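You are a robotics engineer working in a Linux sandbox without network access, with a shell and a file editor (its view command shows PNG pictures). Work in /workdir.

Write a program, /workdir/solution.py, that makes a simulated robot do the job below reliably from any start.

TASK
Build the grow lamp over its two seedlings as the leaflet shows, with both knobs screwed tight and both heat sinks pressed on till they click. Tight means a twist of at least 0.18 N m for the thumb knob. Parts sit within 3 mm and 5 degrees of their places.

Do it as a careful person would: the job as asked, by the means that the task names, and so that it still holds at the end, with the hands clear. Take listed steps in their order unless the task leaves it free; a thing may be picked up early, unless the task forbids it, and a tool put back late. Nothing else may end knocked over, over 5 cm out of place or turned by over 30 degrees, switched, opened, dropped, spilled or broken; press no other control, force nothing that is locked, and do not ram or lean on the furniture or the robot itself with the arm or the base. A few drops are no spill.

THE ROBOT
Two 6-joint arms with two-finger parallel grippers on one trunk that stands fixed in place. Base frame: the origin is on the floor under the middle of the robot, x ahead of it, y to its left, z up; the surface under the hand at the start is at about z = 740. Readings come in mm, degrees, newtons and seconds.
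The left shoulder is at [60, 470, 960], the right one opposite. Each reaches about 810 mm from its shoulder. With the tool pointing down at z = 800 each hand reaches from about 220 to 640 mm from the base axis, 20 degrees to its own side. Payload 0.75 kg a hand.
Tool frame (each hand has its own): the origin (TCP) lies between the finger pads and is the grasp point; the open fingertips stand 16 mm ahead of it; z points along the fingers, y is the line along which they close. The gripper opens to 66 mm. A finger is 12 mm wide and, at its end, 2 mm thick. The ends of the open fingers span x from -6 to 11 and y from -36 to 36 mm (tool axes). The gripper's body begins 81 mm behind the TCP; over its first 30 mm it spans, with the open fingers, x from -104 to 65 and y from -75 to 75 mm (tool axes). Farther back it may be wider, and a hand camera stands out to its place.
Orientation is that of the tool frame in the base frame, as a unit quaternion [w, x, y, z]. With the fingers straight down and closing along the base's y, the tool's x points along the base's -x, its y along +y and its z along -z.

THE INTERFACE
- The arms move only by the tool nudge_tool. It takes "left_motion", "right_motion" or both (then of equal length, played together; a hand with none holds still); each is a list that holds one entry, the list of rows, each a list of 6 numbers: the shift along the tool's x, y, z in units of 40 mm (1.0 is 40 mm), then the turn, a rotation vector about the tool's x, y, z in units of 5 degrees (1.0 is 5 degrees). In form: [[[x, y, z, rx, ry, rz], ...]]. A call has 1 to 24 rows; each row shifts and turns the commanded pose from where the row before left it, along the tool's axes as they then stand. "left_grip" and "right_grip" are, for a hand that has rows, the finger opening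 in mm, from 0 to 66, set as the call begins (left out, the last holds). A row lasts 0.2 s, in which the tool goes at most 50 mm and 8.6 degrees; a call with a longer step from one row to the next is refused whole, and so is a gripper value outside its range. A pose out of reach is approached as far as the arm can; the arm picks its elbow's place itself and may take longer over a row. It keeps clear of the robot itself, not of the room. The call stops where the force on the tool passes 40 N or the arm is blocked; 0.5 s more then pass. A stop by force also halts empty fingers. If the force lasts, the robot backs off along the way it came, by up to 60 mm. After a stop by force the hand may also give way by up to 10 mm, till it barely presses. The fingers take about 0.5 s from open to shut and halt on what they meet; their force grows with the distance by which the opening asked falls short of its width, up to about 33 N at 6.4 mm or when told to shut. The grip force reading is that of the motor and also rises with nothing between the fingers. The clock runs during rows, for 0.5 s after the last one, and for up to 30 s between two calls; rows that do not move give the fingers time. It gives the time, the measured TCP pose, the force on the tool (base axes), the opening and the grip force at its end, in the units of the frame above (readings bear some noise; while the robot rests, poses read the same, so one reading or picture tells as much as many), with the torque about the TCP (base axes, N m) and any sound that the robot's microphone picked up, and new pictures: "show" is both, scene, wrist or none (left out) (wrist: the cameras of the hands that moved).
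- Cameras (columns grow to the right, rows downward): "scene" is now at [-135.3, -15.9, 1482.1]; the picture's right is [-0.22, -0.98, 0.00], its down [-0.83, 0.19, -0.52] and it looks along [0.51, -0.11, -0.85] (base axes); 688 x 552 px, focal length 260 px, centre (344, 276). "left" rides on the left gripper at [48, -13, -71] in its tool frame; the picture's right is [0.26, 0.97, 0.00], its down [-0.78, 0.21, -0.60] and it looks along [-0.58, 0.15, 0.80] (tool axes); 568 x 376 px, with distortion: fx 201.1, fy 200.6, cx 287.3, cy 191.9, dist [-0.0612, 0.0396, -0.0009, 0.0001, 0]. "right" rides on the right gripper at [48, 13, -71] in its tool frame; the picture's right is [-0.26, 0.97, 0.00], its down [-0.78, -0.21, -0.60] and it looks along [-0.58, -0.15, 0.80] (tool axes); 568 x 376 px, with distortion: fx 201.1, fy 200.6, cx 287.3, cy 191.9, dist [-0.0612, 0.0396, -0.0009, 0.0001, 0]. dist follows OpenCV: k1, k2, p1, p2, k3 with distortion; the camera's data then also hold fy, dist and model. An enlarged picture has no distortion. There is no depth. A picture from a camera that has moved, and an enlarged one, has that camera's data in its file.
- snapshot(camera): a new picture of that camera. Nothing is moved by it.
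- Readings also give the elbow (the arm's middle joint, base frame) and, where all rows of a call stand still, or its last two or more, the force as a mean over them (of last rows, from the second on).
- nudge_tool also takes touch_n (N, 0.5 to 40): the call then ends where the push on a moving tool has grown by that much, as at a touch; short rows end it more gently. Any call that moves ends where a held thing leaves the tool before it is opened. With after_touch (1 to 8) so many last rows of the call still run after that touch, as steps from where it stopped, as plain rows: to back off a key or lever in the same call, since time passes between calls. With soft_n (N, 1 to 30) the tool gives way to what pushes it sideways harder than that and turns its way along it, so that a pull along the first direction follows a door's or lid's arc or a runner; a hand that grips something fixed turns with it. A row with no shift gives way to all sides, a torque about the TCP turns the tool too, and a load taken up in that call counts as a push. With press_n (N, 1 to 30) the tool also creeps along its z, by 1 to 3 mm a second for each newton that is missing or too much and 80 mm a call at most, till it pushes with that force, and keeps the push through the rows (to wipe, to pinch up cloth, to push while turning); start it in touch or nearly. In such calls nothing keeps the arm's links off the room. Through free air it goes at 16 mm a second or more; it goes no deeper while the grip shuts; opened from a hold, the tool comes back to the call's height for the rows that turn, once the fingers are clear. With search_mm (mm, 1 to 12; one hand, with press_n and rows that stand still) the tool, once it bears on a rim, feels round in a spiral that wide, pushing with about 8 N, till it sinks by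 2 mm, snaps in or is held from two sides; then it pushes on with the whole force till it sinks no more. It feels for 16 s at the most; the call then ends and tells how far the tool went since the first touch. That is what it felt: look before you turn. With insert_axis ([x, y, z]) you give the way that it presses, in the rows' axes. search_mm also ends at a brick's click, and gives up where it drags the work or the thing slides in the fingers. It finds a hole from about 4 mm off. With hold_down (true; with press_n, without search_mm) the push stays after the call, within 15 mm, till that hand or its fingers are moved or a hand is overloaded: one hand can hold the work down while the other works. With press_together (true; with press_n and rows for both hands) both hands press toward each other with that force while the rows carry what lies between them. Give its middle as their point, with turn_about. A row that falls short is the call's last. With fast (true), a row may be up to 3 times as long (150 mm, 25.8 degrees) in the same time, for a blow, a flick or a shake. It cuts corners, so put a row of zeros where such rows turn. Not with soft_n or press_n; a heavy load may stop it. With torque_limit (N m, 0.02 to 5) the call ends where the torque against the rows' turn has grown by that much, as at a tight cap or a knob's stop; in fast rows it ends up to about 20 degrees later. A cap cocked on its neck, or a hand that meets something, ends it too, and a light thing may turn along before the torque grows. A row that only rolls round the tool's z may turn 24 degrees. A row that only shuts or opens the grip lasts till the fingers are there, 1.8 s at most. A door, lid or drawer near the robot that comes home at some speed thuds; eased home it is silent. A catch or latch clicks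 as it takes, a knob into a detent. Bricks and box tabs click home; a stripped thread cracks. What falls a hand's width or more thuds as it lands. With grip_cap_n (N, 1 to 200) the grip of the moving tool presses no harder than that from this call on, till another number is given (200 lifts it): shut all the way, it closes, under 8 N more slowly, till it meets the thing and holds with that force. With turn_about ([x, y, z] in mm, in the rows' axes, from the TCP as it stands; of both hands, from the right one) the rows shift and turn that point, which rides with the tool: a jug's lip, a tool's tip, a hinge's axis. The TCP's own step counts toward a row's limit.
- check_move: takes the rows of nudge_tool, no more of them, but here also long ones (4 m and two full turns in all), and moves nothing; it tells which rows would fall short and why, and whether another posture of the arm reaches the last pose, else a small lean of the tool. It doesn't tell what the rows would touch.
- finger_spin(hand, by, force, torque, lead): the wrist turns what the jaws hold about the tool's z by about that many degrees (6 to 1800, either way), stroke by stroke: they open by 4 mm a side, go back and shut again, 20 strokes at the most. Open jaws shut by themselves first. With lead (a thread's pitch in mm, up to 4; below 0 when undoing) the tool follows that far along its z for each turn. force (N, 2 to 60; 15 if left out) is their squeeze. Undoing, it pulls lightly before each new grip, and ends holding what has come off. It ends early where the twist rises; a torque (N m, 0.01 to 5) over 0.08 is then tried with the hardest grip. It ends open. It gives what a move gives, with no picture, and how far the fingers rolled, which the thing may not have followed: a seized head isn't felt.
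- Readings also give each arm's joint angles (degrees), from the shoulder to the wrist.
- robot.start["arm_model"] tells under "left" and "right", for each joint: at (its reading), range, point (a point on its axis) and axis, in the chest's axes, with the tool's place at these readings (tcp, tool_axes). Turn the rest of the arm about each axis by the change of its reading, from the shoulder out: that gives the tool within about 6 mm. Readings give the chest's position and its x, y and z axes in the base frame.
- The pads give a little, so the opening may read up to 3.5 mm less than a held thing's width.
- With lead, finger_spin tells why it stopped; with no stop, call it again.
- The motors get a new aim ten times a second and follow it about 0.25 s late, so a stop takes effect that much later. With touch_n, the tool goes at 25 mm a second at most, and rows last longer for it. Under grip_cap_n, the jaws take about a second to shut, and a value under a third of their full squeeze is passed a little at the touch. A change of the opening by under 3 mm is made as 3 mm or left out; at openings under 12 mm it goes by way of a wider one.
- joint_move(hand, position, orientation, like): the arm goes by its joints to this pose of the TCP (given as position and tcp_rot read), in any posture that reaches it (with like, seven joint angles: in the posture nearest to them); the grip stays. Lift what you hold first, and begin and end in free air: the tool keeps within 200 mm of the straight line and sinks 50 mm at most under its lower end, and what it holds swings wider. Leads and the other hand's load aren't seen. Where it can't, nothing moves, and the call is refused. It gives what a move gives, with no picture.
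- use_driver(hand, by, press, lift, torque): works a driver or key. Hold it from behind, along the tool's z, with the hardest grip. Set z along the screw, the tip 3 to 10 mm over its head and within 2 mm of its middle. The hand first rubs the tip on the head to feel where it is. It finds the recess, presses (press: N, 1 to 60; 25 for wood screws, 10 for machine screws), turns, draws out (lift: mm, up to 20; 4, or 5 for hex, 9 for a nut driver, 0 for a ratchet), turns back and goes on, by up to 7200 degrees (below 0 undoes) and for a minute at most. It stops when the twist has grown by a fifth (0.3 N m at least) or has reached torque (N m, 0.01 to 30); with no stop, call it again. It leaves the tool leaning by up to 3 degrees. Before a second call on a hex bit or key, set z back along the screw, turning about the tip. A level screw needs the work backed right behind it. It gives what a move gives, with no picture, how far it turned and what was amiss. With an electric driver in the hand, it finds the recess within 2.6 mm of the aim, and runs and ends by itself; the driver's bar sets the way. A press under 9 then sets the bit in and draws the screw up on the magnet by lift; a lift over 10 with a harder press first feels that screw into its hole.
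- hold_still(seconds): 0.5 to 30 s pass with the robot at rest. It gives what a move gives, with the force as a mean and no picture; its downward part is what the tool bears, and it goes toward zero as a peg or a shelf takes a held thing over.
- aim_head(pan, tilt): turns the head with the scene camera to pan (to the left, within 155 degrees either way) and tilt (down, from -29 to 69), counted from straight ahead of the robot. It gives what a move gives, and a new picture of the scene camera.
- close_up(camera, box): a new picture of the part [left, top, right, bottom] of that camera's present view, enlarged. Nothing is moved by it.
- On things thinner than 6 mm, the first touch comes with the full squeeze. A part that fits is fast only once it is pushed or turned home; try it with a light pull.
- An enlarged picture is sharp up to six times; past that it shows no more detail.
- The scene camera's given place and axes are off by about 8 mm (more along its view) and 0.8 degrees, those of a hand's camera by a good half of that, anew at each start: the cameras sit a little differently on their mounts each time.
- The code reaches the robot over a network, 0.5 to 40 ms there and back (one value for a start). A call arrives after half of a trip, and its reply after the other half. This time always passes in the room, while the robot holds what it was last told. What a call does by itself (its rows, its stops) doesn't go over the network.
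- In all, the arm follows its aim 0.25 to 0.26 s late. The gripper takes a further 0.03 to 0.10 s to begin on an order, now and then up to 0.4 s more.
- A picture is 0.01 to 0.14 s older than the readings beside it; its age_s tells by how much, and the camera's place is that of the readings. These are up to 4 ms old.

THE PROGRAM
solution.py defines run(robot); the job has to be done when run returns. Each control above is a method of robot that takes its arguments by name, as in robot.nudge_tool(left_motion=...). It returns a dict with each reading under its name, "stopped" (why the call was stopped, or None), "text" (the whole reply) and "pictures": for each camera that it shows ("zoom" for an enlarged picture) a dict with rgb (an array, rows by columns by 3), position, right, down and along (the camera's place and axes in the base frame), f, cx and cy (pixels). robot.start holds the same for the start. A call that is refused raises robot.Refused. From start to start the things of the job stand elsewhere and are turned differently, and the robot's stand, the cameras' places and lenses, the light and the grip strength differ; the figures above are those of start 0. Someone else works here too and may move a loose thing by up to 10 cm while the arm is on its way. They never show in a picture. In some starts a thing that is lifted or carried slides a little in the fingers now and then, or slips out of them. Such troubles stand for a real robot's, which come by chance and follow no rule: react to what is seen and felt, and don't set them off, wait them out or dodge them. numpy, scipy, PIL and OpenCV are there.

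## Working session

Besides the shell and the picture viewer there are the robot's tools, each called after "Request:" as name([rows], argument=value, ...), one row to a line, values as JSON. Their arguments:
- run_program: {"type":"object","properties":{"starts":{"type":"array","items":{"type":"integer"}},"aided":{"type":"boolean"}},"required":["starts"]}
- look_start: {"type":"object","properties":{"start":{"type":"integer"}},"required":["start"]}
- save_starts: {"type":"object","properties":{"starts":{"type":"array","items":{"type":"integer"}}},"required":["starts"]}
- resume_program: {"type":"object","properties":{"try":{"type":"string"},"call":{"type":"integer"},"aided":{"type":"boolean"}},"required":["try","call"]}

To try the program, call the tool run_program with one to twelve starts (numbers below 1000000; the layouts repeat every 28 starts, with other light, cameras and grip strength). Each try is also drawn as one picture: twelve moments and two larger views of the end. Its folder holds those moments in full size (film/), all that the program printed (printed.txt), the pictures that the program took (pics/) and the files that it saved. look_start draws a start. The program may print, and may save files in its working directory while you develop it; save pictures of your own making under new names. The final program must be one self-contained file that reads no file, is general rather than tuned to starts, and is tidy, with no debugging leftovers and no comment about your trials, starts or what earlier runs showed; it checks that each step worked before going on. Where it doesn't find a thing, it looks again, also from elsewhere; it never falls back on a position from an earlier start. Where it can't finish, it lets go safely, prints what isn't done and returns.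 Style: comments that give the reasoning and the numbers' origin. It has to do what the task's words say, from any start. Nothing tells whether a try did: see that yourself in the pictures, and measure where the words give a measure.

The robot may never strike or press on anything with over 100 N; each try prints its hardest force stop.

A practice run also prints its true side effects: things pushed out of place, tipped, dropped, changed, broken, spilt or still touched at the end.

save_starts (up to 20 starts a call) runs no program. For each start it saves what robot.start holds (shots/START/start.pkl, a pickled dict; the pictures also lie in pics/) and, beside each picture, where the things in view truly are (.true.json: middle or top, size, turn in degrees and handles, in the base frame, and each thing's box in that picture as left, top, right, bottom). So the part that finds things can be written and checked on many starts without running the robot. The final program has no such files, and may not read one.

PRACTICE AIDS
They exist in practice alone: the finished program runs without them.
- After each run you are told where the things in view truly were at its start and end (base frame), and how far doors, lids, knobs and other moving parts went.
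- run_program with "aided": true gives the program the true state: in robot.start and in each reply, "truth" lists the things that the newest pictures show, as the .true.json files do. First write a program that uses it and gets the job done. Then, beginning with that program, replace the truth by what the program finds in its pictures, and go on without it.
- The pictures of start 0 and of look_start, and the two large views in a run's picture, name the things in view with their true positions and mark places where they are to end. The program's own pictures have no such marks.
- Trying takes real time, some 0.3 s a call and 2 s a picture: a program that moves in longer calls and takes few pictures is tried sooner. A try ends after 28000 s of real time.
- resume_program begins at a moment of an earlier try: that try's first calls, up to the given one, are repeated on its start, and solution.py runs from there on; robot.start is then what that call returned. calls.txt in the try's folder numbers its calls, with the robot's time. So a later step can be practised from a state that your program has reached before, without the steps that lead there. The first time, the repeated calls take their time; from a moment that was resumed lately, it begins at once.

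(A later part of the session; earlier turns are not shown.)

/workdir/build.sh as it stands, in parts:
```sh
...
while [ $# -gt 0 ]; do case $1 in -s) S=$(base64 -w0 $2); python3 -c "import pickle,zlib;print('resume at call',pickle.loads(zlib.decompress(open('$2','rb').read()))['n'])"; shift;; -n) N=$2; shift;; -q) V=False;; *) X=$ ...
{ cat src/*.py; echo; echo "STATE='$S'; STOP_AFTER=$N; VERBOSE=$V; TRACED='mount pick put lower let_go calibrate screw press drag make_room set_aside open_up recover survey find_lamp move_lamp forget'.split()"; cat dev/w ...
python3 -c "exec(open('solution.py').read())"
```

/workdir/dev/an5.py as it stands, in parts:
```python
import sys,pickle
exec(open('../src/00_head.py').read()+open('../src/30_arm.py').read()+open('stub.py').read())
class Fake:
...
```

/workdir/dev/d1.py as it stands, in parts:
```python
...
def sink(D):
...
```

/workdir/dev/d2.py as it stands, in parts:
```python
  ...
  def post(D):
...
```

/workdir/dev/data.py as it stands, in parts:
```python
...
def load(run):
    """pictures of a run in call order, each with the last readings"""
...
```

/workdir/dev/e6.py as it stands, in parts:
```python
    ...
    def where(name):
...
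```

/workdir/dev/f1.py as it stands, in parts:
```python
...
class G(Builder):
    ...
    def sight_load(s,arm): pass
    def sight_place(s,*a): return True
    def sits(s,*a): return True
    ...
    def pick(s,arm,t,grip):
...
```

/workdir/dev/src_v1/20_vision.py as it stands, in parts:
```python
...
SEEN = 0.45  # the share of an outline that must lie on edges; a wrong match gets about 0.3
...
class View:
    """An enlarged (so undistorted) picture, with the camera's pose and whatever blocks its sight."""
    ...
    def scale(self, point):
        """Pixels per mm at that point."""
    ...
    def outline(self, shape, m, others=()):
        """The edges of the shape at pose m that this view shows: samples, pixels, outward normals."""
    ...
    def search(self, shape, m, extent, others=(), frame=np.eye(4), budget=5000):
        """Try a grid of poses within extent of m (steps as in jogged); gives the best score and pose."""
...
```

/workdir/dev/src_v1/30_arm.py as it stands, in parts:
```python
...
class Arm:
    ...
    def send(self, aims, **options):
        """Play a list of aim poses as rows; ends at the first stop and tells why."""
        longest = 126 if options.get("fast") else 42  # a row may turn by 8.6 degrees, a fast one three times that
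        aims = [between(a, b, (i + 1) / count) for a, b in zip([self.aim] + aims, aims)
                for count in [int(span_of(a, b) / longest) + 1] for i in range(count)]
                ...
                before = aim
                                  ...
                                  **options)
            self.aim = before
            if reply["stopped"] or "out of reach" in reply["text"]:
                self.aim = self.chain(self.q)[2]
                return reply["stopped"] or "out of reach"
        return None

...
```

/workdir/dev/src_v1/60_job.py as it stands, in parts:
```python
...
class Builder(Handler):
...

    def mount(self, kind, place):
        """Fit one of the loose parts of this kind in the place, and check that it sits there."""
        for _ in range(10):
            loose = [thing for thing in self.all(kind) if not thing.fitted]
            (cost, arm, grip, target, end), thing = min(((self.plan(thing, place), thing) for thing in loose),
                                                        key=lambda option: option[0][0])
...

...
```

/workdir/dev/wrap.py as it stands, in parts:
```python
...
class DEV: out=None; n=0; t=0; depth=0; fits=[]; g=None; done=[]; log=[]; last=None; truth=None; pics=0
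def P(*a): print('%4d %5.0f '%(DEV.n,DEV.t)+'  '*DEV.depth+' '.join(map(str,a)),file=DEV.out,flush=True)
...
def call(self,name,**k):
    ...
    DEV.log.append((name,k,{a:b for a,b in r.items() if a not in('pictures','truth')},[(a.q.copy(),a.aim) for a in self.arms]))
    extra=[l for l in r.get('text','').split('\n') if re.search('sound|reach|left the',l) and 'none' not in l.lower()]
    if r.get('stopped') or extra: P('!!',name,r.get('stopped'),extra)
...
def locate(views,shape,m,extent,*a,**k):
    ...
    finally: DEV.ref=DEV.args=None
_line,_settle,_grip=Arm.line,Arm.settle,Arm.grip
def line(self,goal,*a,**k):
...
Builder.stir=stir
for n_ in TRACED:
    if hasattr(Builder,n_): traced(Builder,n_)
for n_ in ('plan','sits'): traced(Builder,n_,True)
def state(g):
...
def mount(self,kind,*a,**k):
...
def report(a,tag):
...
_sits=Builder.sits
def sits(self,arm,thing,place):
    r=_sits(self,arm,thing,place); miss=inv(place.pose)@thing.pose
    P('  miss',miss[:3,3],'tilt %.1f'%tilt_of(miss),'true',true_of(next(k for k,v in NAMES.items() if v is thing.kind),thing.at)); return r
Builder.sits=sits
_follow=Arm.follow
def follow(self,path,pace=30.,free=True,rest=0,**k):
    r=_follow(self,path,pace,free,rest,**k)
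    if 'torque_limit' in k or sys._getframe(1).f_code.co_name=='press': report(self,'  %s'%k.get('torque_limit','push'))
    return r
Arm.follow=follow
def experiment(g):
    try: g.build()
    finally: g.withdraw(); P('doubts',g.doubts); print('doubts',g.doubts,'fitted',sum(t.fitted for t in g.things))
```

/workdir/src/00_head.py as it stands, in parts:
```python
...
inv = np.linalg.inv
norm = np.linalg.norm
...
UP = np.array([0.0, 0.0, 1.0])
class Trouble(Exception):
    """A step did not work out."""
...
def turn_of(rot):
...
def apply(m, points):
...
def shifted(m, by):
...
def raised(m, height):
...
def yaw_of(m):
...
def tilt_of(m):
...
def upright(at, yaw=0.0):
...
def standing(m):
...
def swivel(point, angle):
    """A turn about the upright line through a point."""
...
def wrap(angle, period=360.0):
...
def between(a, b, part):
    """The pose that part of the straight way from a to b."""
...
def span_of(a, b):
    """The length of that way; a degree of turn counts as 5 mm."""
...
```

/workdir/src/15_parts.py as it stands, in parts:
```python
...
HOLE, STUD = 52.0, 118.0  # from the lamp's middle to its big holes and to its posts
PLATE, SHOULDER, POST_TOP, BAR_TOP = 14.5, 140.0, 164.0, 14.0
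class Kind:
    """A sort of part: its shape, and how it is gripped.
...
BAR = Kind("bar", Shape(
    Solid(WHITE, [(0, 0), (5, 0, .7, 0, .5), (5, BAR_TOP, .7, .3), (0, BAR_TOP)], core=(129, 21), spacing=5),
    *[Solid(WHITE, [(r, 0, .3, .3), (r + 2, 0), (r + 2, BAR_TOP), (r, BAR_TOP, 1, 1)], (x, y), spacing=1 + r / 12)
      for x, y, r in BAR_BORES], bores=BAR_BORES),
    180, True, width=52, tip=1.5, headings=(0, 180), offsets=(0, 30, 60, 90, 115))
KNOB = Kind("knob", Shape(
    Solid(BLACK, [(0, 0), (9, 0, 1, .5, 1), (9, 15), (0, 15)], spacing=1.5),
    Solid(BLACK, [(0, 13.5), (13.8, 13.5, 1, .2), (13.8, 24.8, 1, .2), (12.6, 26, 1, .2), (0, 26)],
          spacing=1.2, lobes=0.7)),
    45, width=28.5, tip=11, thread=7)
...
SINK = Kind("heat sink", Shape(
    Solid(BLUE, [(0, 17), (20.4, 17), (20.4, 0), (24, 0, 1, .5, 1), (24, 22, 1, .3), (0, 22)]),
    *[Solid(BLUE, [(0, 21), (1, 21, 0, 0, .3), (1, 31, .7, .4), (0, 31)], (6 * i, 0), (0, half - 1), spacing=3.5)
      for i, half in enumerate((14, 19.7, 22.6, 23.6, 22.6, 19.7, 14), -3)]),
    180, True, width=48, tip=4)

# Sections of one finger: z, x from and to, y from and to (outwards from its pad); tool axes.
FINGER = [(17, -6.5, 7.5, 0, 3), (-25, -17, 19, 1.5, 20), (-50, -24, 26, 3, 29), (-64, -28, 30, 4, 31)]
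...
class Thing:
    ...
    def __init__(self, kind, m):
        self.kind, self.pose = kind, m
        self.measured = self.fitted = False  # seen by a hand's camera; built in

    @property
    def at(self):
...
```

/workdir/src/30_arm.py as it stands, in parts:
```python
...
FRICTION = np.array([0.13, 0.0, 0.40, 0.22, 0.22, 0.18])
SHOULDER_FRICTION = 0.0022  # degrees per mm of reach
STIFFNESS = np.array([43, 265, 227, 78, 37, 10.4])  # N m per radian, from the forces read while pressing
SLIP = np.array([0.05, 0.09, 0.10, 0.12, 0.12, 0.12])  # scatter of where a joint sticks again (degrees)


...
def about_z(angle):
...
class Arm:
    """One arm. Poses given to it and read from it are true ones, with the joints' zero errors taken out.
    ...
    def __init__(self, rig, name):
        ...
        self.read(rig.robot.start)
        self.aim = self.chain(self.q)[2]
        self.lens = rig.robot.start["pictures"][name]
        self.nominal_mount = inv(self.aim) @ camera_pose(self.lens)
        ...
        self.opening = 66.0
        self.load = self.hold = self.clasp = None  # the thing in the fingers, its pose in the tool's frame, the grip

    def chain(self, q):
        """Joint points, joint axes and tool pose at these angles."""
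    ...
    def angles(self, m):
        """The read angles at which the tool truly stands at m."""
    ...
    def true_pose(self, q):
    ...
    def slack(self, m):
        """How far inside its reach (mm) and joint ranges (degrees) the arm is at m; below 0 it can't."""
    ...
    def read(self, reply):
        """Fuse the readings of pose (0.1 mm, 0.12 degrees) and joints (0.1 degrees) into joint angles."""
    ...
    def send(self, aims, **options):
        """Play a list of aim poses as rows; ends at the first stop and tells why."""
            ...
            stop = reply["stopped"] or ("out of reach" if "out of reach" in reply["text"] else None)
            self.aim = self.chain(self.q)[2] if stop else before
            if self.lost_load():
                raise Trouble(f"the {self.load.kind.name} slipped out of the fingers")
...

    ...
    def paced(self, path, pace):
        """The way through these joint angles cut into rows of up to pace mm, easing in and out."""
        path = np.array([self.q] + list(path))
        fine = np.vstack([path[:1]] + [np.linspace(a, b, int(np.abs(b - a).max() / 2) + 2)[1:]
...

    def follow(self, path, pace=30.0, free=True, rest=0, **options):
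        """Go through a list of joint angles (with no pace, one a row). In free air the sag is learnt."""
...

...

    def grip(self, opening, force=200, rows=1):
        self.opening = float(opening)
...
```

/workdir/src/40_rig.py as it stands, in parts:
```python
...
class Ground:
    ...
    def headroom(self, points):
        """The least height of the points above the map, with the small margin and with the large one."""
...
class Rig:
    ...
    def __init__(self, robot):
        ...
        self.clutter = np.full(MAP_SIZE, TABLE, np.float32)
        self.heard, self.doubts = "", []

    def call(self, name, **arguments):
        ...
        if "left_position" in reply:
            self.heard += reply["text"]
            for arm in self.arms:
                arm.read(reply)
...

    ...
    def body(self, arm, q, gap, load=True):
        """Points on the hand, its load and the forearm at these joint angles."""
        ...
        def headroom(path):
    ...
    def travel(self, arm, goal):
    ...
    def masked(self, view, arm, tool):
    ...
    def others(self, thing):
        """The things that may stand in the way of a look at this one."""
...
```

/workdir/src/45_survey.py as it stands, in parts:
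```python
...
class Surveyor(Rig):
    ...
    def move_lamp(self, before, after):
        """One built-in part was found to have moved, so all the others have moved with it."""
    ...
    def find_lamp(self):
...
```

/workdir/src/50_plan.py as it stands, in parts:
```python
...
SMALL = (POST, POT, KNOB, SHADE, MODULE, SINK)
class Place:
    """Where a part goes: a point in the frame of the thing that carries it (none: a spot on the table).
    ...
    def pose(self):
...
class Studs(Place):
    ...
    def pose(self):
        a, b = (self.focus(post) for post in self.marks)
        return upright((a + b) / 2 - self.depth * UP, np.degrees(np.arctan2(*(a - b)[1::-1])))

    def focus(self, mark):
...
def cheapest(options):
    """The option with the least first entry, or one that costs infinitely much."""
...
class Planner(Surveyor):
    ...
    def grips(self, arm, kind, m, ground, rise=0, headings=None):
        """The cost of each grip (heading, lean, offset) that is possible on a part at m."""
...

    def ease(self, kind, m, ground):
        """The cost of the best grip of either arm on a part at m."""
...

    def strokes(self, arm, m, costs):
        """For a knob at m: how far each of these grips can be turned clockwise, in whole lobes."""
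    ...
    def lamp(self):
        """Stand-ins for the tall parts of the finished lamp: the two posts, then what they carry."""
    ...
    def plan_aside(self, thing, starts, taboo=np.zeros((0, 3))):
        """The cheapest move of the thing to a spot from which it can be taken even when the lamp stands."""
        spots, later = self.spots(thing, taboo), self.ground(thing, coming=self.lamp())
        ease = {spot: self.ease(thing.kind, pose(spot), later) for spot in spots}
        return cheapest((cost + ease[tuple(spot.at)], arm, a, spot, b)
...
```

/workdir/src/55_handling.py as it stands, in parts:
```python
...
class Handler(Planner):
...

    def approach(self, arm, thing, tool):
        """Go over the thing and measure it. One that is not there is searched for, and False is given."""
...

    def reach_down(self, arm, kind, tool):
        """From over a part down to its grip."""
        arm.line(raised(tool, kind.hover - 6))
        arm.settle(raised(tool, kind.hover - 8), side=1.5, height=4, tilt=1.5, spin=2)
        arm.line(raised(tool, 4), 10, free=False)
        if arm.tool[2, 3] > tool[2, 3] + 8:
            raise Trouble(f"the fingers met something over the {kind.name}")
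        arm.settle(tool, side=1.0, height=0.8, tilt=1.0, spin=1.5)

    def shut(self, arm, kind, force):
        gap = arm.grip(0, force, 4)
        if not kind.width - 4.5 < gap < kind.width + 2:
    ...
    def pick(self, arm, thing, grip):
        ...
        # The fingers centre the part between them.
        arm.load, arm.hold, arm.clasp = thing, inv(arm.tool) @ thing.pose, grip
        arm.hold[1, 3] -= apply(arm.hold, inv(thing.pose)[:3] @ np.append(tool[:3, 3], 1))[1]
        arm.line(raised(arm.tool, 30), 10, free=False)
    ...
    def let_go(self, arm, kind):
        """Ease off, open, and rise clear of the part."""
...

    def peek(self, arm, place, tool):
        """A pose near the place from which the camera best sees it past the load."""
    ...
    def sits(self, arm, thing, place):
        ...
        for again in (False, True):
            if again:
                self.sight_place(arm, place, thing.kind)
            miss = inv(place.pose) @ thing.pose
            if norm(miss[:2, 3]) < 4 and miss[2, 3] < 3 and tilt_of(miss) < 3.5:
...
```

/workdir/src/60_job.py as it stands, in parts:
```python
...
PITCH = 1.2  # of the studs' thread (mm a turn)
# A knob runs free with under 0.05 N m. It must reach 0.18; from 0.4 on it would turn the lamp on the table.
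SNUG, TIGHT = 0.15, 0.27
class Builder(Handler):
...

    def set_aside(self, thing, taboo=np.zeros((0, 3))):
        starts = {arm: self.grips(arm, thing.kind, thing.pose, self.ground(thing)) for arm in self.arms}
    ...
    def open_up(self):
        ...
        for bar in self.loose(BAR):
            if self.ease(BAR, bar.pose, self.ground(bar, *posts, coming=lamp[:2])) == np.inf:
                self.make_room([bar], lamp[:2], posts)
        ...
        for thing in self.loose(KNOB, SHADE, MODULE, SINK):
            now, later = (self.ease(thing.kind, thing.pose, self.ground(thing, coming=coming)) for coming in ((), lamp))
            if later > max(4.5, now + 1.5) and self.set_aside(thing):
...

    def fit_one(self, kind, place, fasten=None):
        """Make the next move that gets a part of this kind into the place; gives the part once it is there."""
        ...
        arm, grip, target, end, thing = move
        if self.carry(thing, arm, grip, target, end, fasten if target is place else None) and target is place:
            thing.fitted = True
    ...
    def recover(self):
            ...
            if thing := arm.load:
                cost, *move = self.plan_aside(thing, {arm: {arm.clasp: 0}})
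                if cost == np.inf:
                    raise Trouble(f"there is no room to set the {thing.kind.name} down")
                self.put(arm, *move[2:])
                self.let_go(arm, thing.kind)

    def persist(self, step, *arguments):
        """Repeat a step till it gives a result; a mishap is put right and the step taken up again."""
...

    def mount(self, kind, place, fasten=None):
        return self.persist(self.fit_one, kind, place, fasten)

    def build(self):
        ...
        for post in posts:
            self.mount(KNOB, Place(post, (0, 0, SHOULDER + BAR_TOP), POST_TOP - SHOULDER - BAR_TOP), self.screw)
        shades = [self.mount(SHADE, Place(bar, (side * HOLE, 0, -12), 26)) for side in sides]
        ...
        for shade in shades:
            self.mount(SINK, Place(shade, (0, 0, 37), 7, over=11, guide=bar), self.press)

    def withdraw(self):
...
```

```bash
cd /workdir
cp -r src dev/src_v2; python3 - <<'EOF'
import re
p='src/30_arm.py'; s=open(p).read()
s=s.replace('''SLIP = np.array([0.05, 0.09, 0.10, 0.12, 0.12, 0.12])  # scatter of where a joint sticks again (degrees)
''','')
s=s.replace('''        self.aim = self.chain(self.q)[2]
        self.lens''','''        self.plan, self.aim = self.q, self.chain(self.q)[2]  # where the joints should be; what the controller is told
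        self.lens''')
s=s.replace('''            self.aim = self.chain(self.q)[2] if stop else before
''','''            self.aim = before
            if stop:
                self.plan, self.aim, self.way = self.q, self.chain(self.q)[2], 0 * self.way
''')
s=s.replace("path = np.array([self.q] + list(path))","path = np.array([self.plan] + list(path))")
a=s.index("    def follow("); b=s.index("    def grip(")
s=s[:a]+'''    def follow(self, path, pace=30.0, learn=0.7, **options):
        """Go through a list of joint angles (with no pace, one a row). learn is 0 where the hand may touch."""
        start, aims = self.plan, []
        for q in self.paced(path, pace) if pace else path:
            self.plan, self.way = q, np.clip(self.way + (q - self.plan) / 0.03, -1, 1)
            friction = FRICTION.copy()
            friction[1] = SHOULDER_FRICTION * norm((self.chain(q)[0][3] - self.shoulder)[:2])
            aims.append(self.chain(q + self.bias + self.way * friction)[2])
        stop = self.send(aims, **options)
        driven = (np.abs(self.way) > 0.9) & (np.abs(self.plan - start) > 0.02)
        self.bias += learn * driven * np.clip(self.plan - self.q, -1, 1)
        return stop

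    def line(self, goal, pace=15.0, learn=0.7):
        """Straight to a pose."""
        here = self.true_pose(self.plan)
        count = int(span_of(here, goal) / 10) + 1
        return self.follow([self.angles(between(here, goal, (i + 1) / count)) for i in range(count)], pace, learn)

    def glide(self, goal, point=(0, 0, 0), side=0.5, spin=1.0):
        """Come down on a pose again and again, till that point of the tool is within side mm of its upright line.

        A joint that sticks may be anywhere in its friction band. So each is made to slide in from one side;
        then a stroke repeats to 0.4 mm, and the arm can go on down with no joint turning back.
        """
        q = self.angles(goal)
        top = self.angles(raised(goal, 12)) - q
        top = np.where(top < 0, -1, 1) * np.maximum(np.abs(top), 0.3)
        for learn in (0.8, 0.5, 0.4, 0.4):
            self.follow([q + part * top for part in (1, 1, 0.55, 0.2, 0)], None, 0)
            self.bias += learn * np.clip(q - self.q, -1, 1)
            miss = apply(self.tool, point) - apply(goal, point)
            if norm(miss[:2]) < side and abs(miss[2]) < 2.5 and abs(wrap(yaw_of(self.tool) - yaw_of(goal))) < spin:
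                return

    def relax(self):
        """Stop pushing."""
        self.plan, self.way = self.q, 0 * self.way
        self.follow([self.q], None)

'''+s[b:]
open(p,'w').write(s)
EOF
grep -n "settle\|free=\|\.stir\|line_up" src/*.py
```

```text
src/55_handling.py:69:        arm.settle(raised(tool, kind.hover - 8), side=1.5, height=4, tilt=1.5, spin=2)
src/55_handling.py:70:        arm.line(raised(tool, 4), 10, free=False)
src/55_handling.py:73:        arm.settle(tool, side=1.0, height=0.8, tilt=1.0, spin=1.5)
src/55_handling.py:101:        arm.line(raised(arm.tool, 30), 10, free=False)
src/55_handling.py:106:        arm.follow([arm.q], free=False)
src/55_handling.py:146:    def line_up(self, arm, place, tool):
src/55_handling.py:151:        arm.settle(raised(tool, place.depth + 3), arm.hold[:3, 3], 0.5, 2, 0.7, 0.5 * arm.load.kind.per_mm, 4)
src/55_handling.py:155:        self.line_up(arm, place, tool)
src/55_handling.py:162:            arm.line(raised(tool, -2), 3, free=False)
src/55_handling.py:168:            arm.line(raised(tool, level), 3, free=False)
src/55_handling.py:174:                    arm.line(raised(arm.tool, depth + 6 - height()), 6, free=False)
src/55_handling.py:176:                self.stir(arm, raised(tool, level), radius)
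src/55_handling.py:186:        arm.follow([arm.angles(m) for m in [tool, *path, tool]], None, free=False)
src/60_job.py:31:            stop = arm.follow([arm.angles(m) for m in stroke(0, end)], pace, free=False, torque_limit=limit)
src/60_job.py:36:            arm.settle(stroke(0, 0)[0], pads, 1.0, 2, 1.5, 3, 2)
src/60_job.py:59:                if arm.follow(np.linspace(before, after, 3)[1:], None, free=False):
src/60_job.py:93:        arm.line(last, 8, free=False)
src/60_job.py:94:        arm.line(between(last, first, 1 / len(tools)), 8, free=False)
src/60_job.py:95:        arm.line(raised(arm.tool, BAR.hover), 10, free=False)
src/60_job.py:148:                arm.line(raised(arm.tool, 40), 10, free=False)
```

```bash
cd /workdir && python3 - <<'EOF'
p='src/55_handling.py'; s=open(p).read()
a=s.index("    def sight_place("); b=s.index("    def approach(")
s=s[:a]+'''    def sight_mark(self, arm, place, mark, kind):
        """Measure the place with the camera that measures the part, so that their errors cancel."""
        hull, focus, found = apply(mark.pose, mark.kind.shape.hull), place.focus(mark), []
        frame = inv(mark.pose) @ upright(focus, yaw_of(mark.pose))
        for reach, spin in ((4, 2 * (mark.kind is BAR)), (12, 5 * mark.kind.keyed)):
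            view = self.view(arm, hull[norm(hull - focus, axis=1) < kind.surround], reach + 1)
            found.append(locate([view], mark.kind.shape, mark.pose, (reach, reach, 2, 0, 0, spin),
                                (3, 3, 1.5, .4, .4, 1 + spin if mark.kind.symmetry else .01), self.others(mark), frame))
            if found[-1][1] > SEEN + 0.1:
                break
        m, share, _ = max(found, key=lambda match: match[1])
        if share > SEEN:
            if norm((m - mark.pose)[:2, 3]) > 6:
                self.move_lamp(mark.pose, m)
            mark.pose, mark.seen_from = m, norm(view.camera[:3, 3] - focus)
        return share > SEEN

'''+s[b:]
a=s.index("    def reach_down("); b=s.index("    def shut(")
s=s[:a]+'''    def reach_down(self, arm, kind, tool):
        """From over a part down to its grip."""
        arm.glide(raised(tool, kind.hover - 6), side=1.2, spin=1.5)
        arm.line(raised(tool, 4), 10)
        if arm.tool[2, 3] > tool[2, 3] + 10:
            raise Trouble(f"the fingers met something over the {kind.name}")
        arm.line(tool)
        if arm.tool[2, 3] > tool[2, 3] + 1:
            arm.line(tool)  # now with the sag that was just learnt

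'''+s[b:]
s=s.replace('''        arm.load, arm.hold, arm.clasp = thing, inv(arm.tool) @ thing.pose, grip
''','''        arm.load, arm.hold, arm.source = thing, inv(arm.tool) @ thing.pose, (thing.pose, grip)
''')
s=s.replace("arm.line(raised(arm.tool, 30), 10, free=False)","arm.line(raised(arm.tool, 30), 10, 0)")
s=s.replace("        arm.follow([arm.q], free=False)\n","        arm.relax()\n")
a=s.index("    def peek("); b=s.index("    def sits(")
s=s[:a]+'''    def peek(self, arm, place, mark, tool):
        """A pose near the place from which the camera best sees that mark past the load."""
        ground, thing, best = self.ground(), arm.load, (-np.inf, raised(tool, place.clear + 15))
        level, focus = upright(tool[:3, 3], yaw_of(tool)), place.focus(mark)
        far = apply(inv(level), focus)[0] * (thing.kind is BAR)
        for ahead, aside, above in itertools.product(np.arange(min(far, 0) - 25, max(far, 0) + 26, 25),
                                                     (-50, -25, 0, 25, 50), (15, 35)):
            m = shifted(tool, level[:3, :3] @ (ahead, aside, place.clear + above))
            if arm.slack(m) < 0 or ground.headroom(self.body(arm, arm.angles(m), arm.gap))[0] < 8:
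                continue
            view = self.masked(View(arm.lens, m @ arm.mount), arm, m)
            edges = view.outline(mark.kind.shape, mark.pose, [(thing.kind.shape, m @ arm.hold)])[0]
            seen = edges.weight[norm(apply(mark.pose, edges.at) - focus, axis=1) < thing.kind.surround].sum()
            score = np.log(1 + seen * view.scale(focus)) - norm([ahead, aside, above]) / 250
            best = max(best, (score, m), key=lambda option: option[0])
        return best[1]

    def put(self, arm, place, grip):
        """Bring the load into its place, with that grip's heading; it is still held afterwards."""
        kind = arm.load.kind
        # The load's turn at its place follows from how it lies in the fingers.
        turned = wrap(grip[0] + 180 - yaw_of(arm.tool) + yaw_of(arm.load.pose))
        turned = np.round(turned / kind.symmetry) * kind.symmetry if kind.keyed and place.carrier else turned

        def seated():
            return place.pose @ upright((0, 0, 0), turned) @ inv(arm.hold)

        if not place.carrier:
            self.travel(arm, raised(seated(), 15))
            self.sight_load(arm)
            arm.line(raised(seated(), 6))
            arm.line(raised(seated(), -2), 3, 0)
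            if arm.load.at[2] > place.at[2] + 5:
                raise Trouble("something stands on the spot that seemed bare")
            return
        for attempt in range(5):
            for mark in sorted(place.marks, key=lambda mark: -norm(place.focus(mark) - seated()[:3, 3])):
                self.travel(arm, self.peek(arm, place, mark, seated()))
                self.sight_load(arm)
                if not self.sight_mark(arm, place, mark, kind):
                    self.find_lamp()
                    break
            else:
                if self.feel_in(arm, place, seated, attempt):
                    return
        raise Trouble(f"the {kind.name} does not go in")

    def feel_in(self, arm, place, seated, attempt):
        """Try the spot that was measured, then a spiral round it; tells whether the load went in."""
        kind, enough = arm.load.kind, min(place.depth / 2, 4)
        # A knob slides on by only 3 mm, too little to tell by sight; so its height on top of the stud is felt first.
        for i, radius in enumerate([3.5] * (kind.thread > 0) + [0, 1.0, 1.3, 1.6, 1.9, 2.2]):
            angle, tool = 2.4 * (7 * attempt + i), seated()  # the golden angle spreads the tries evenly
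            twist = 0.5 * radius * kind.per_mm * np.sin(1.7 * angle) * (kind not in SMALL)
            height = self.tap(arm, place, shifted(swivel(tool[:3, 3], twist) @ tool, about_z(np.degrees(angle))[:, 0] * radius))
            if radius > 3:
                enough = height - 1.9
            elif height < enough:
                return True
            arm.line(raised(arm.tool, place.depth + 12 - height), 8, 0)
            self.sight_load(arm)
        return False

    def tap(self, arm, place, tool):
        """Lower the load till it is seated or held up; gives how high over its seat it then is."""
        kind, lowest = arm.load.kind, arm.load.kind.thread - 3
        above = max(place.clear + 12, (arm.true_pose(arm.plan) - tool)[2, 3] - 10)
        if norm((arm.tool - tool)[:2, 3]) > 8:
            arm.line(raised(tool, above))
            arm.line(raised(tool, place.depth + 14))
        arm.glide(raised(tool, place.depth + 4), arm.hold[:3, 3], 0.6, 0.5 * kind.per_mm)
        height = place.depth
        while True:
            # Aimed 6 mm deeper than it is, the arm presses with about 10 N.
            before, level = height, max(height - 6, lowest)
            arm.line(raised(tool, level), 3, 0)
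            height = arm.load.at[2] - (tool @ arm.hold)[2, 3]
            if level == lowest or height > before - 1.5:
                return height

'''+s[b:]
s=s.replace('''            if again:
                self.sight_place(arm, place, thing.kind)
''','''            for mark in place.marks * again:
                self.sight_mark(arm, place, mark, thing.kind)
''')
open(p,'w').write(s)

p='src/50_plan.py'; s=open(p).read()
s=s.replace('''        return upright((a + b) / 2 - self.depth * UP, np.degrees(np.arctan2(*(a - b)[1::-1])))
''','''        way = (a - b) / norm(a - b)
        # The camera looks along the bar, and its error along its sight grows with the square of the distance.
        middle = np.average([a - STUD * way, b + STUD * way], 0, [post.seen_from ** -4 for post in self.marks])
        return upright(middle - self.depth * UP, np.degrees(np.arctan2(way[1], way[0])))
''')
s=s.replace('''    def strokes(self''','''    def best_grip(self, kind, m, ground):
        """The best grip of either arm on a part at m: cost, arm, grip."""
        return cheapest((cost, arm, grip) for arm in self.arms for grip, cost in self.grips(arm, kind, m, ground).items())

    def strokes(self''')
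a=s.index("    def ease("); b=s.index("    def best_grip(")
s=s[:a]+s[b:]
s=s.replace("self.ease(thing.kind, pose(spot), later)","self.best_grip(thing.kind, pose(spot), later)[0]")
open(p,'w').write(s)

p='src/15_parts.py'; s=open(p).read()
s=s.replace('''        self.measured = self.fitted = False  # seen by a hand's camera; built in
''','''        self.measured = self.fitted = False  # seen by a hand's camera; built in
        self.seen_from = 1000.0  # the camera's distance when it was last measured as a place for another part
''')
s=s.replace('''# Sections of one finger''','''# The shut fingertips press on top of the fins, across them so that they can't wedge between two.
FINS = Kind("heat sink", SINK.shape, width=-20, tip=31, headings=[h % 360 for h in range(-45, 226, 15) if not 45 < h < 135])

# Sections of one finger''')
open(p,'w').write(s)

p='src/30_arm.py'; s=open(p).read()
s=s.replace("self.load = self.hold = self.clasp = None  # the thing in the fingers, its pose in the tool's frame, the grip",
"self.load = self.hold = None  # the thing in the fingers, and its pose in the tool's frame\n        self.source = None  # where it stood, and the grip that took it")
open(p,'w').write(s)

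p='src/40_rig.py'; s=open(p).read()
s=s.replace('''            self.heard += reply["text"]
''','''            self.snapped |= bool(re.search("snap|click", str(reply.get("heard"))))
''').replace('''self.heard, self.doubts = "", []''','''self.snapped, self.doubts = False, []''')
open(p,'w').write(s)

p='src/60_job.py'; s=open(p).read()
a=s.index("# A knob runs free"); b=s.index("    def set_aside(")
s=s[:a]+'''# A knob runs free with under 0.05 N m and must reach 0.18. Gripped with 20 N it slips at about 0.3.
SNUG, TIGHT = 0.15, 0.24


class Builder(Handler):
    """Builds the lamp in the leaflet's order."""

    def screw(self, arm, place, grip):
        """Turn the held knob down its stud, stroke by stroke; tells whether it came tight."""
        knob, tool = arm.load, arm.tool
        span = self.strokes(arm, place.pose, self.grips(arm, KNOB, place.pose, self.ground(), place.clear + 20))[grip]
        axis, full = apply(tool, arm.hold[:3, 3]), 360 * KNOB.thread / PITCH
        arm.load, turned, twists, force = None, 0, [0.0], 23

        def joints(angle, turned):
            """The hand at this angle of a stroke. It follows the thread, and presses till that has caught."""
            return arm.angles(raised(swivel(axis, -angle) @ tool, -KNOB.thread * min(turned / full, 1) - 3 * (turned < 300)))

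        def stroke(end, piece, force, limit):
            """Grip, turn piece by piece, let go and come back; tells whether the twist passed the limit."""
            nonlocal turned
            self.shut(arm, KNOB, force)
            angle, passed = 0, False
            while angle < end and not passed:
                step = min(piece, end - angle)
                arm.follow([joints(angle + part, turned + part) for part in np.linspace(0, step, 8)], 40, 0)
                angle, turned = angle + step, turned + step
                # The last joint is a soft spring: how far it stays behind tells the twist better than the readings do.
                twists.append(STIFFNESS[5] * arm.sign * np.radians(arm.plan - arm.q)[5] / -tool[2, 2])
                passed = twists[-1] - np.median(twists) > limit
            arm.relax()
            arm.grip(42)
            # An upright hand only turns its last joint, and may do that fast.
            back = [joints(part, turned) for part in np.linspace(angle, 0, 28)]
            arm.follow(back, 35 if grip[1] else 110, fast=not grip[1])
            if norm((arm.tool - arm.true_pose(arm.plan))[:3, 3]) > 3:
                arm.glide(arm.true_pose(arm.plan), side=1.5, spin=3)
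            return passed

        while turned < 2 * full and force < 33:
            # Slipping on the lobes, the twist comes and goes every 45 degrees; so pieces end at changing phases.
            if stroke(span, 67.5 if turned + span < 0.85 * full else 22.5, 20, SNUG):
                if stroke(40, 4, force, TIGHT):
                    knob.pose = place.pose
                    return True
                force += 2
        return False

    def press(self, sink):
        """Push a heat sink straight down, harder and harder, till it snaps."""
        cost, *choice = self.best_grip(FINS, sink.pose, self.ground(sink))
        if cost == np.inf:
            raise Trouble("no hand reaches the top of the heat sink")
        arm, grip = choice
        arm.opening = FINS.opening
        self.travel(arm, raised(standing(sink.pose) @ FINS.grip(*grip), FINS.hover))
        tool = standing(sink.pose) @ FINS.grip(*grip)
        arm.glide(raised(tool, 5), side=1.2, spin=3)
        arm.line(raised(tool, -2), 3, 0)
        seat, tip, drift = arm.tool, (0, 0, 16), np.zeros(3)
        for force in range(10, 54, 4):
            # The joints are springs of unlike stiffness; each is led by just what it bears under an upright force.
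            joints, axes, here = arm.chain(arm.q + arm.zero)
            torques = np.cross(axes, apply(here, tip) - joints) @ UP * -force / 1000
            miss = apply(here, tip) - apply(seat, tip)
            drift = (drift - 0.5 * miss) * (1, 1, 0) + miss * UP
            lead = arm.angles(shifted(seat, drift)) + np.degrees(torques / STIFFNESS)
            if arm.follow(np.linspace(arm.plan, lead, 3)[1:], None, 0) or self.snapped or norm(miss) > 8:
                break
        arm.relax()
        arm.line(raised(arm.tool, FINS.hover + 5), 8, 0)
        if not self.snapped:
            raise Trouble("the heat sink has not snapped on")
        return True

    def carry(self, thing, arm, grip, place, end):
        """Take the thing to a place, and screw it down there if it needs that; tells whether it is there."""
        if not self.pick(arm, thing, grip):
            return False
        self.snapped = False
        self.put(arm, place, end)
        loose = thing.kind.thread and place.carrier and not self.screw(arm, place, end)
        self.let_go(arm, thing.kind)
        if not self.snapped and not self.sits(arm, thing, place):
            return False
        if loose:
            self.doubts.append(f"a {thing.kind.name} is on its stud but not tight")
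        return True

'''+s[b:]
s=s.replace("8, free=False)","8, 0)").replace("10, free=False)","10, 0)")
s=s.replace("if self.ease(BAR, bar.pose, self.ground(bar, *posts, coming=lamp[:2])) == np.inf:","if self.best_grip(BAR, bar.pose, self.ground(bar, *posts, coming=lamp[:2]))[0] == np.inf:")
s=s.replace("now, later = (self.ease(thing.kind, thing.pose, self.ground(thing, coming=coming)) for coming in ((), lamp))","now, later = (self.best_grip(thing.kind, thing.pose, self.ground(thing, coming=coming))[0] for coming in ((), lamp))")
s=s.replace("def fit_one(self, kind, place, fasten=None):","def fit_one(self, kind, place):").replace("target, end, fasten if target is place else None)","target, end)")
s=s.replace('''    def mount(self, kind, place, fasten=None):
        return self.persist(self.fit_one, kind, place, fasten)''','''    def mount(self, kind, place):
        return self.persist(self.fit_one, kind, place)''')
s=s.replace("POST_TOP - SHOULDER - BAR_TOP), self.screw)","POST_TOP - SHOULDER - BAR_TOP))")
s=s.replace('''            self.mount(SINK, Place(shade, (0, 0, 37), 7, over=11, guide=bar), self.press)
''','''            sink = self.mount(SINK, Place(shade, (0, 0, 37), 7, over=11, guide=bar))
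            if not self.snapped:
                self.persist(self.press, sink)
''')
s=s.replace('''                cost, *move = self.plan_aside(thing, {arm: {arm.clasp: 0}})
                if cost == np.inf:
                    raise Trouble(f"there is no room to set the {thing.kind.name} down")
                self.put(arm, *move[2:])
''','''                source, grip = arm.source
                cost, *move = self.plan_aside(thing, {arm: {grip: 0}})
                self.put(arm, *move[2:] if cost < np.inf else (Place(None, source[:3, 3], yaw=yaw_of(source)), grip))
''')
open(p,'w').write(s)

p='dev/wrap.py'; s=open(p).read()
a=s.index("_line,_settle,_grip"); b=s.index("for n_ in TRACED")
s=s[:a]+'''_line,_glide,_grip=Arm.line,Arm.glide,Arm.grip
def rt(arm,e,at):
    u=at[:2]-arm.shoulder[:2]; u=u/norm(u); return np.array([e[:2]@u,e[1]*u[0]-e[0]*u[1],e[2]]).round(1)
def line(self,goal,*a,**k):
    r=_line(self,goal,*a,**k); p=self.hold[:3,3] if self.load else np.zeros(3)
    if VERBOSE: P('line z%.1f'%goal[2,3],'err',rt(self,apply(self.tool,p)-apply(goal,p),goal[:3,3]),turn_of(self.tool[:3,:3]@goal[:3,:3].T).round(1),'F',DEV.last[self.name+'_force'],self.gap)
    return r
def glide(self,goal,point=(0,0,0),*a,**k):
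    n=DEV.n; r=_glide(self,goal,point,*a,**k)
    if VERBOSE: P('glide %d'%(DEV.n-n),'err',rt(self,apply(self.tool,point)-apply(goal,point),goal[:3,3]),turn_of(self.tool[:3,:3]@goal[:3,:3].T).round(1))
    return r
def grip(self,*a,**k):
    r=_grip(self,*a,**k)
    if VERBOSE: P('grip',a,r,DEV.last[self.name+'_finger_force'])
    return r
Arm.line,Arm.glide,Arm.grip=line,glide,grip
'''+s[b:]
s=s.replace("for n_ in ('plan','sits'): traced","for n_ in ('plan','sits','tap'): traced")
s=s.replace("re.search('sound|reach|left the',l)","re.search('heard|reach',l)")
a=s.index("_follow=Arm.follow"); b=s.index("def experiment(g):")
s=s[:a]+'''_follow=Arm.follow
def follow(self,path,pace=30.,learn=.7,**k):
    r=_follow(self,path,pace,learn,**k); f=sys._getframe(1)
    if f.f_code.co_name=='press': report(self,'  push %d'%f.f_locals['force'])
    if f.f_code.co_name=='stroke' and not learn:
        L=f.f_locals; P('  piece %d of %d'%(L['angle']+L['step'],L['turned']+L['step']),'twist %.2f'%(10.4*self.sign*np.radians(self.plan-self.q)[5]),'T %.2f'%DEV.last[self.name+'_torque'][2],'err',(self.tool-self.true_pose(self.plan))[:3,3].round(1),self.gap)
    return r
Arm.follow=follow
'''+s[b:]
s=s.replace("P('  miss',miss[:3,3],'tilt %.1f'%tilt_of(miss),","P('  miss',miss[:3,3].round(1),'tilt %.1f yaw %.1f'%(tilt_of(miss),wrap(yaw_of(miss),thing.kind.symmetry or 1)),")
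open(p,'w').write(s)
EOF
sed -i 's/put lower let_go/put let_go/' build.sh; cat dev/f1.py
```

```text
"""Kinematic dry run of the whole job: python3 f1.py [-v] layouts..."""
import sys,pickle,glob,json,time,traceback
ROOT='/workdir/'
exec(''.join(open(f).read() for f in sorted(glob.glob(ROOT+'src/*.py'))))
np.set_printoptions(precision=1,suppress=True,linewidth=200)
NAMES={'lamp base':BASE,'pot saucer':SAUCER,'lamp bar':BAR,'square post':POST,'seedling pot':POT,'lamp shade':SHADE,'light module':MODULE,'thumb knob':KNOB,'heat sink':SINK,'post holder':HOLDER}
class Fake:
    def __init__(s,n): s.start=pickle.load(open(ROOT+'shots/%d/start.pkl'%n,'rb'))
class S: calls=0; rows=0; out=''; turned=0; ends={}; worst=99; rng=None
def follow(a,path,pace=30.,free=True,rest=0,**o):
    rows=a.paced(path,pace) if pace else path; S.calls+=-(-len(rows)//24); S.rows+=len(rows)
    sl=min(a.slack(a.true_pose(q)) for q in rows)
    if sl<-5 and not o.get('torque_limit'): S.out+=' [slack %.0f %s]'%(sl,sys._getframe(2).f_code.co_name)
    y=yaw_of(a.tool); a.q=np.array(rows[-1])
    if a.load: a.load.pose=a.tool@a.hold
    if 'torque_limit' in o:
        S.turned+=(y-yaw_of(a.tool))%360
        if S.turned>2160: return 'torque'
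def grip(a,opening,force=200,rows=1):
    a.opening=float(opening); a.gap=opening or S.kind.width-1; S.calls+=1; S.rows+=4; return a.gap
Arm.follow=follow; Arm.grip=grip
class G(Builder):
    def call(s,*a,**k): pass
    def sight(s,arm,t,**k):
        if not t.measured and S.noise: t.pose=upright(t.at+S.rng.normal(0,1,3)*(2,2,0),yaw_of(t.pose)+S.rng.normal(0,2 if t.kind.radius>40 else 8))
        t.measured=True; return True
    def sight_load(s,arm): pass
    def sight_place(s,*a): return True
    def sits(s,*a): return True
    def survey(s,near=None):
        for a in s.arms: s.park(a)
    def forget(s,t): pass
    def press(s,*a): return True
    def drags(s,*a):
        for o in Builder.drags(s,*a): S.ends[id(o[2])]=o; yield o
    def drag(s,bar,arm,tools):
        m=S.ends[id(tools)][3]; S.out+=' drag:%s%d'%(arm.name[0],10*len(tools)-20); p=bar.pose; Builder.drag(s,bar,arm,tools); bar.pose=m; bar.measured=False
    def screw(s,arm,place,grip):
        S.turned=0; n=S.calls; r=Builder.screw(s,arm,place,grip); S.out+='/%d'%(S.calls-n); return r
    def pick(s,arm,t,grip):
        S.kind=t.kind; S.out+=' %s:%s%d'%(t.kind.name.split()[-1][:3],arm.name[0],grip[1])+('@%d'%grip[2] if grip[2] else '')
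        r=Builder.pick(s,arm,t,grip); S.out+='' if r else '?'; return r
    def put(s,arm,place,grip):
        S.out+='' if place.carrier else '>'; Builder.put(s,arm,place,grip)
    def route(s,arm,goal):
        try: return Builder.route(s,arm,goal)
        except Trouble: S.fail=(s,arm,goal); pickle.dump((arm.name,arm.q,goal),open('/tmp/route.pkl','wb')); raise
    def recover(s): raise RuntimeError
def world(n,seed=0):
    g=G(Fake(n)); T=json.load(open(ROOT+'shots/%d/pics/000_scene.true.json'%n))['things']; S.rng=np.random.default_rng(seed+n); S.noise=seed>0
    g.things=[Thing(NAMES[t['name']],upright((*t['centre'][:2],t['foot_top_z'][0]),t['yaw'])) for t in T if t['name'] in NAMES]
    g.base=B=g.all(BASE)[0]; B.fitted=True; X,Y=MAP_POINTS[...,0],MAP_POINTS[...,1]
    g.clutter[(abs(X-B.at[0]-50)<75)&(abs(Y-B.at[1]+460)<65)]=860; g.clutter[(abs(X-B.at[0]-30)<90)&(abs(Y-B.at[1]-410)<50)]=810
    g.clutter[X>B.at[0]+290]=900; g.table=X>B.at[0]-185
    if S.noise:
        for a in g.arms: a.zero=S.rng.normal(0,1,6)*(.5,.4,.4,1.5,1,1.5)
    return g
if __name__=='__main__':
  seed=int(sys.argv[1])
  for n in map(int,sys.argv[2:]):
    g=world(n,seed); S.calls=S.rows=0; S.out='%2d'%n; t0=time.time()
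    if g.missing(): S.out+=' MISSING %s'%[k.name for k in g.missing()]
    try:
        for a in g.arms: g.park(a)
        g.build(); g.withdraw()
    except RuntimeError: S.out+=' XXX'
    except Exception as e: S.out+=' XXX '+(str(e) if isinstance(e,Trouble) else traceback.format_exc())
    print(S.out,'| %d calls %d rows %.0fs'%(S.calls,S.rows,time.time()-t0),flush=True)
```

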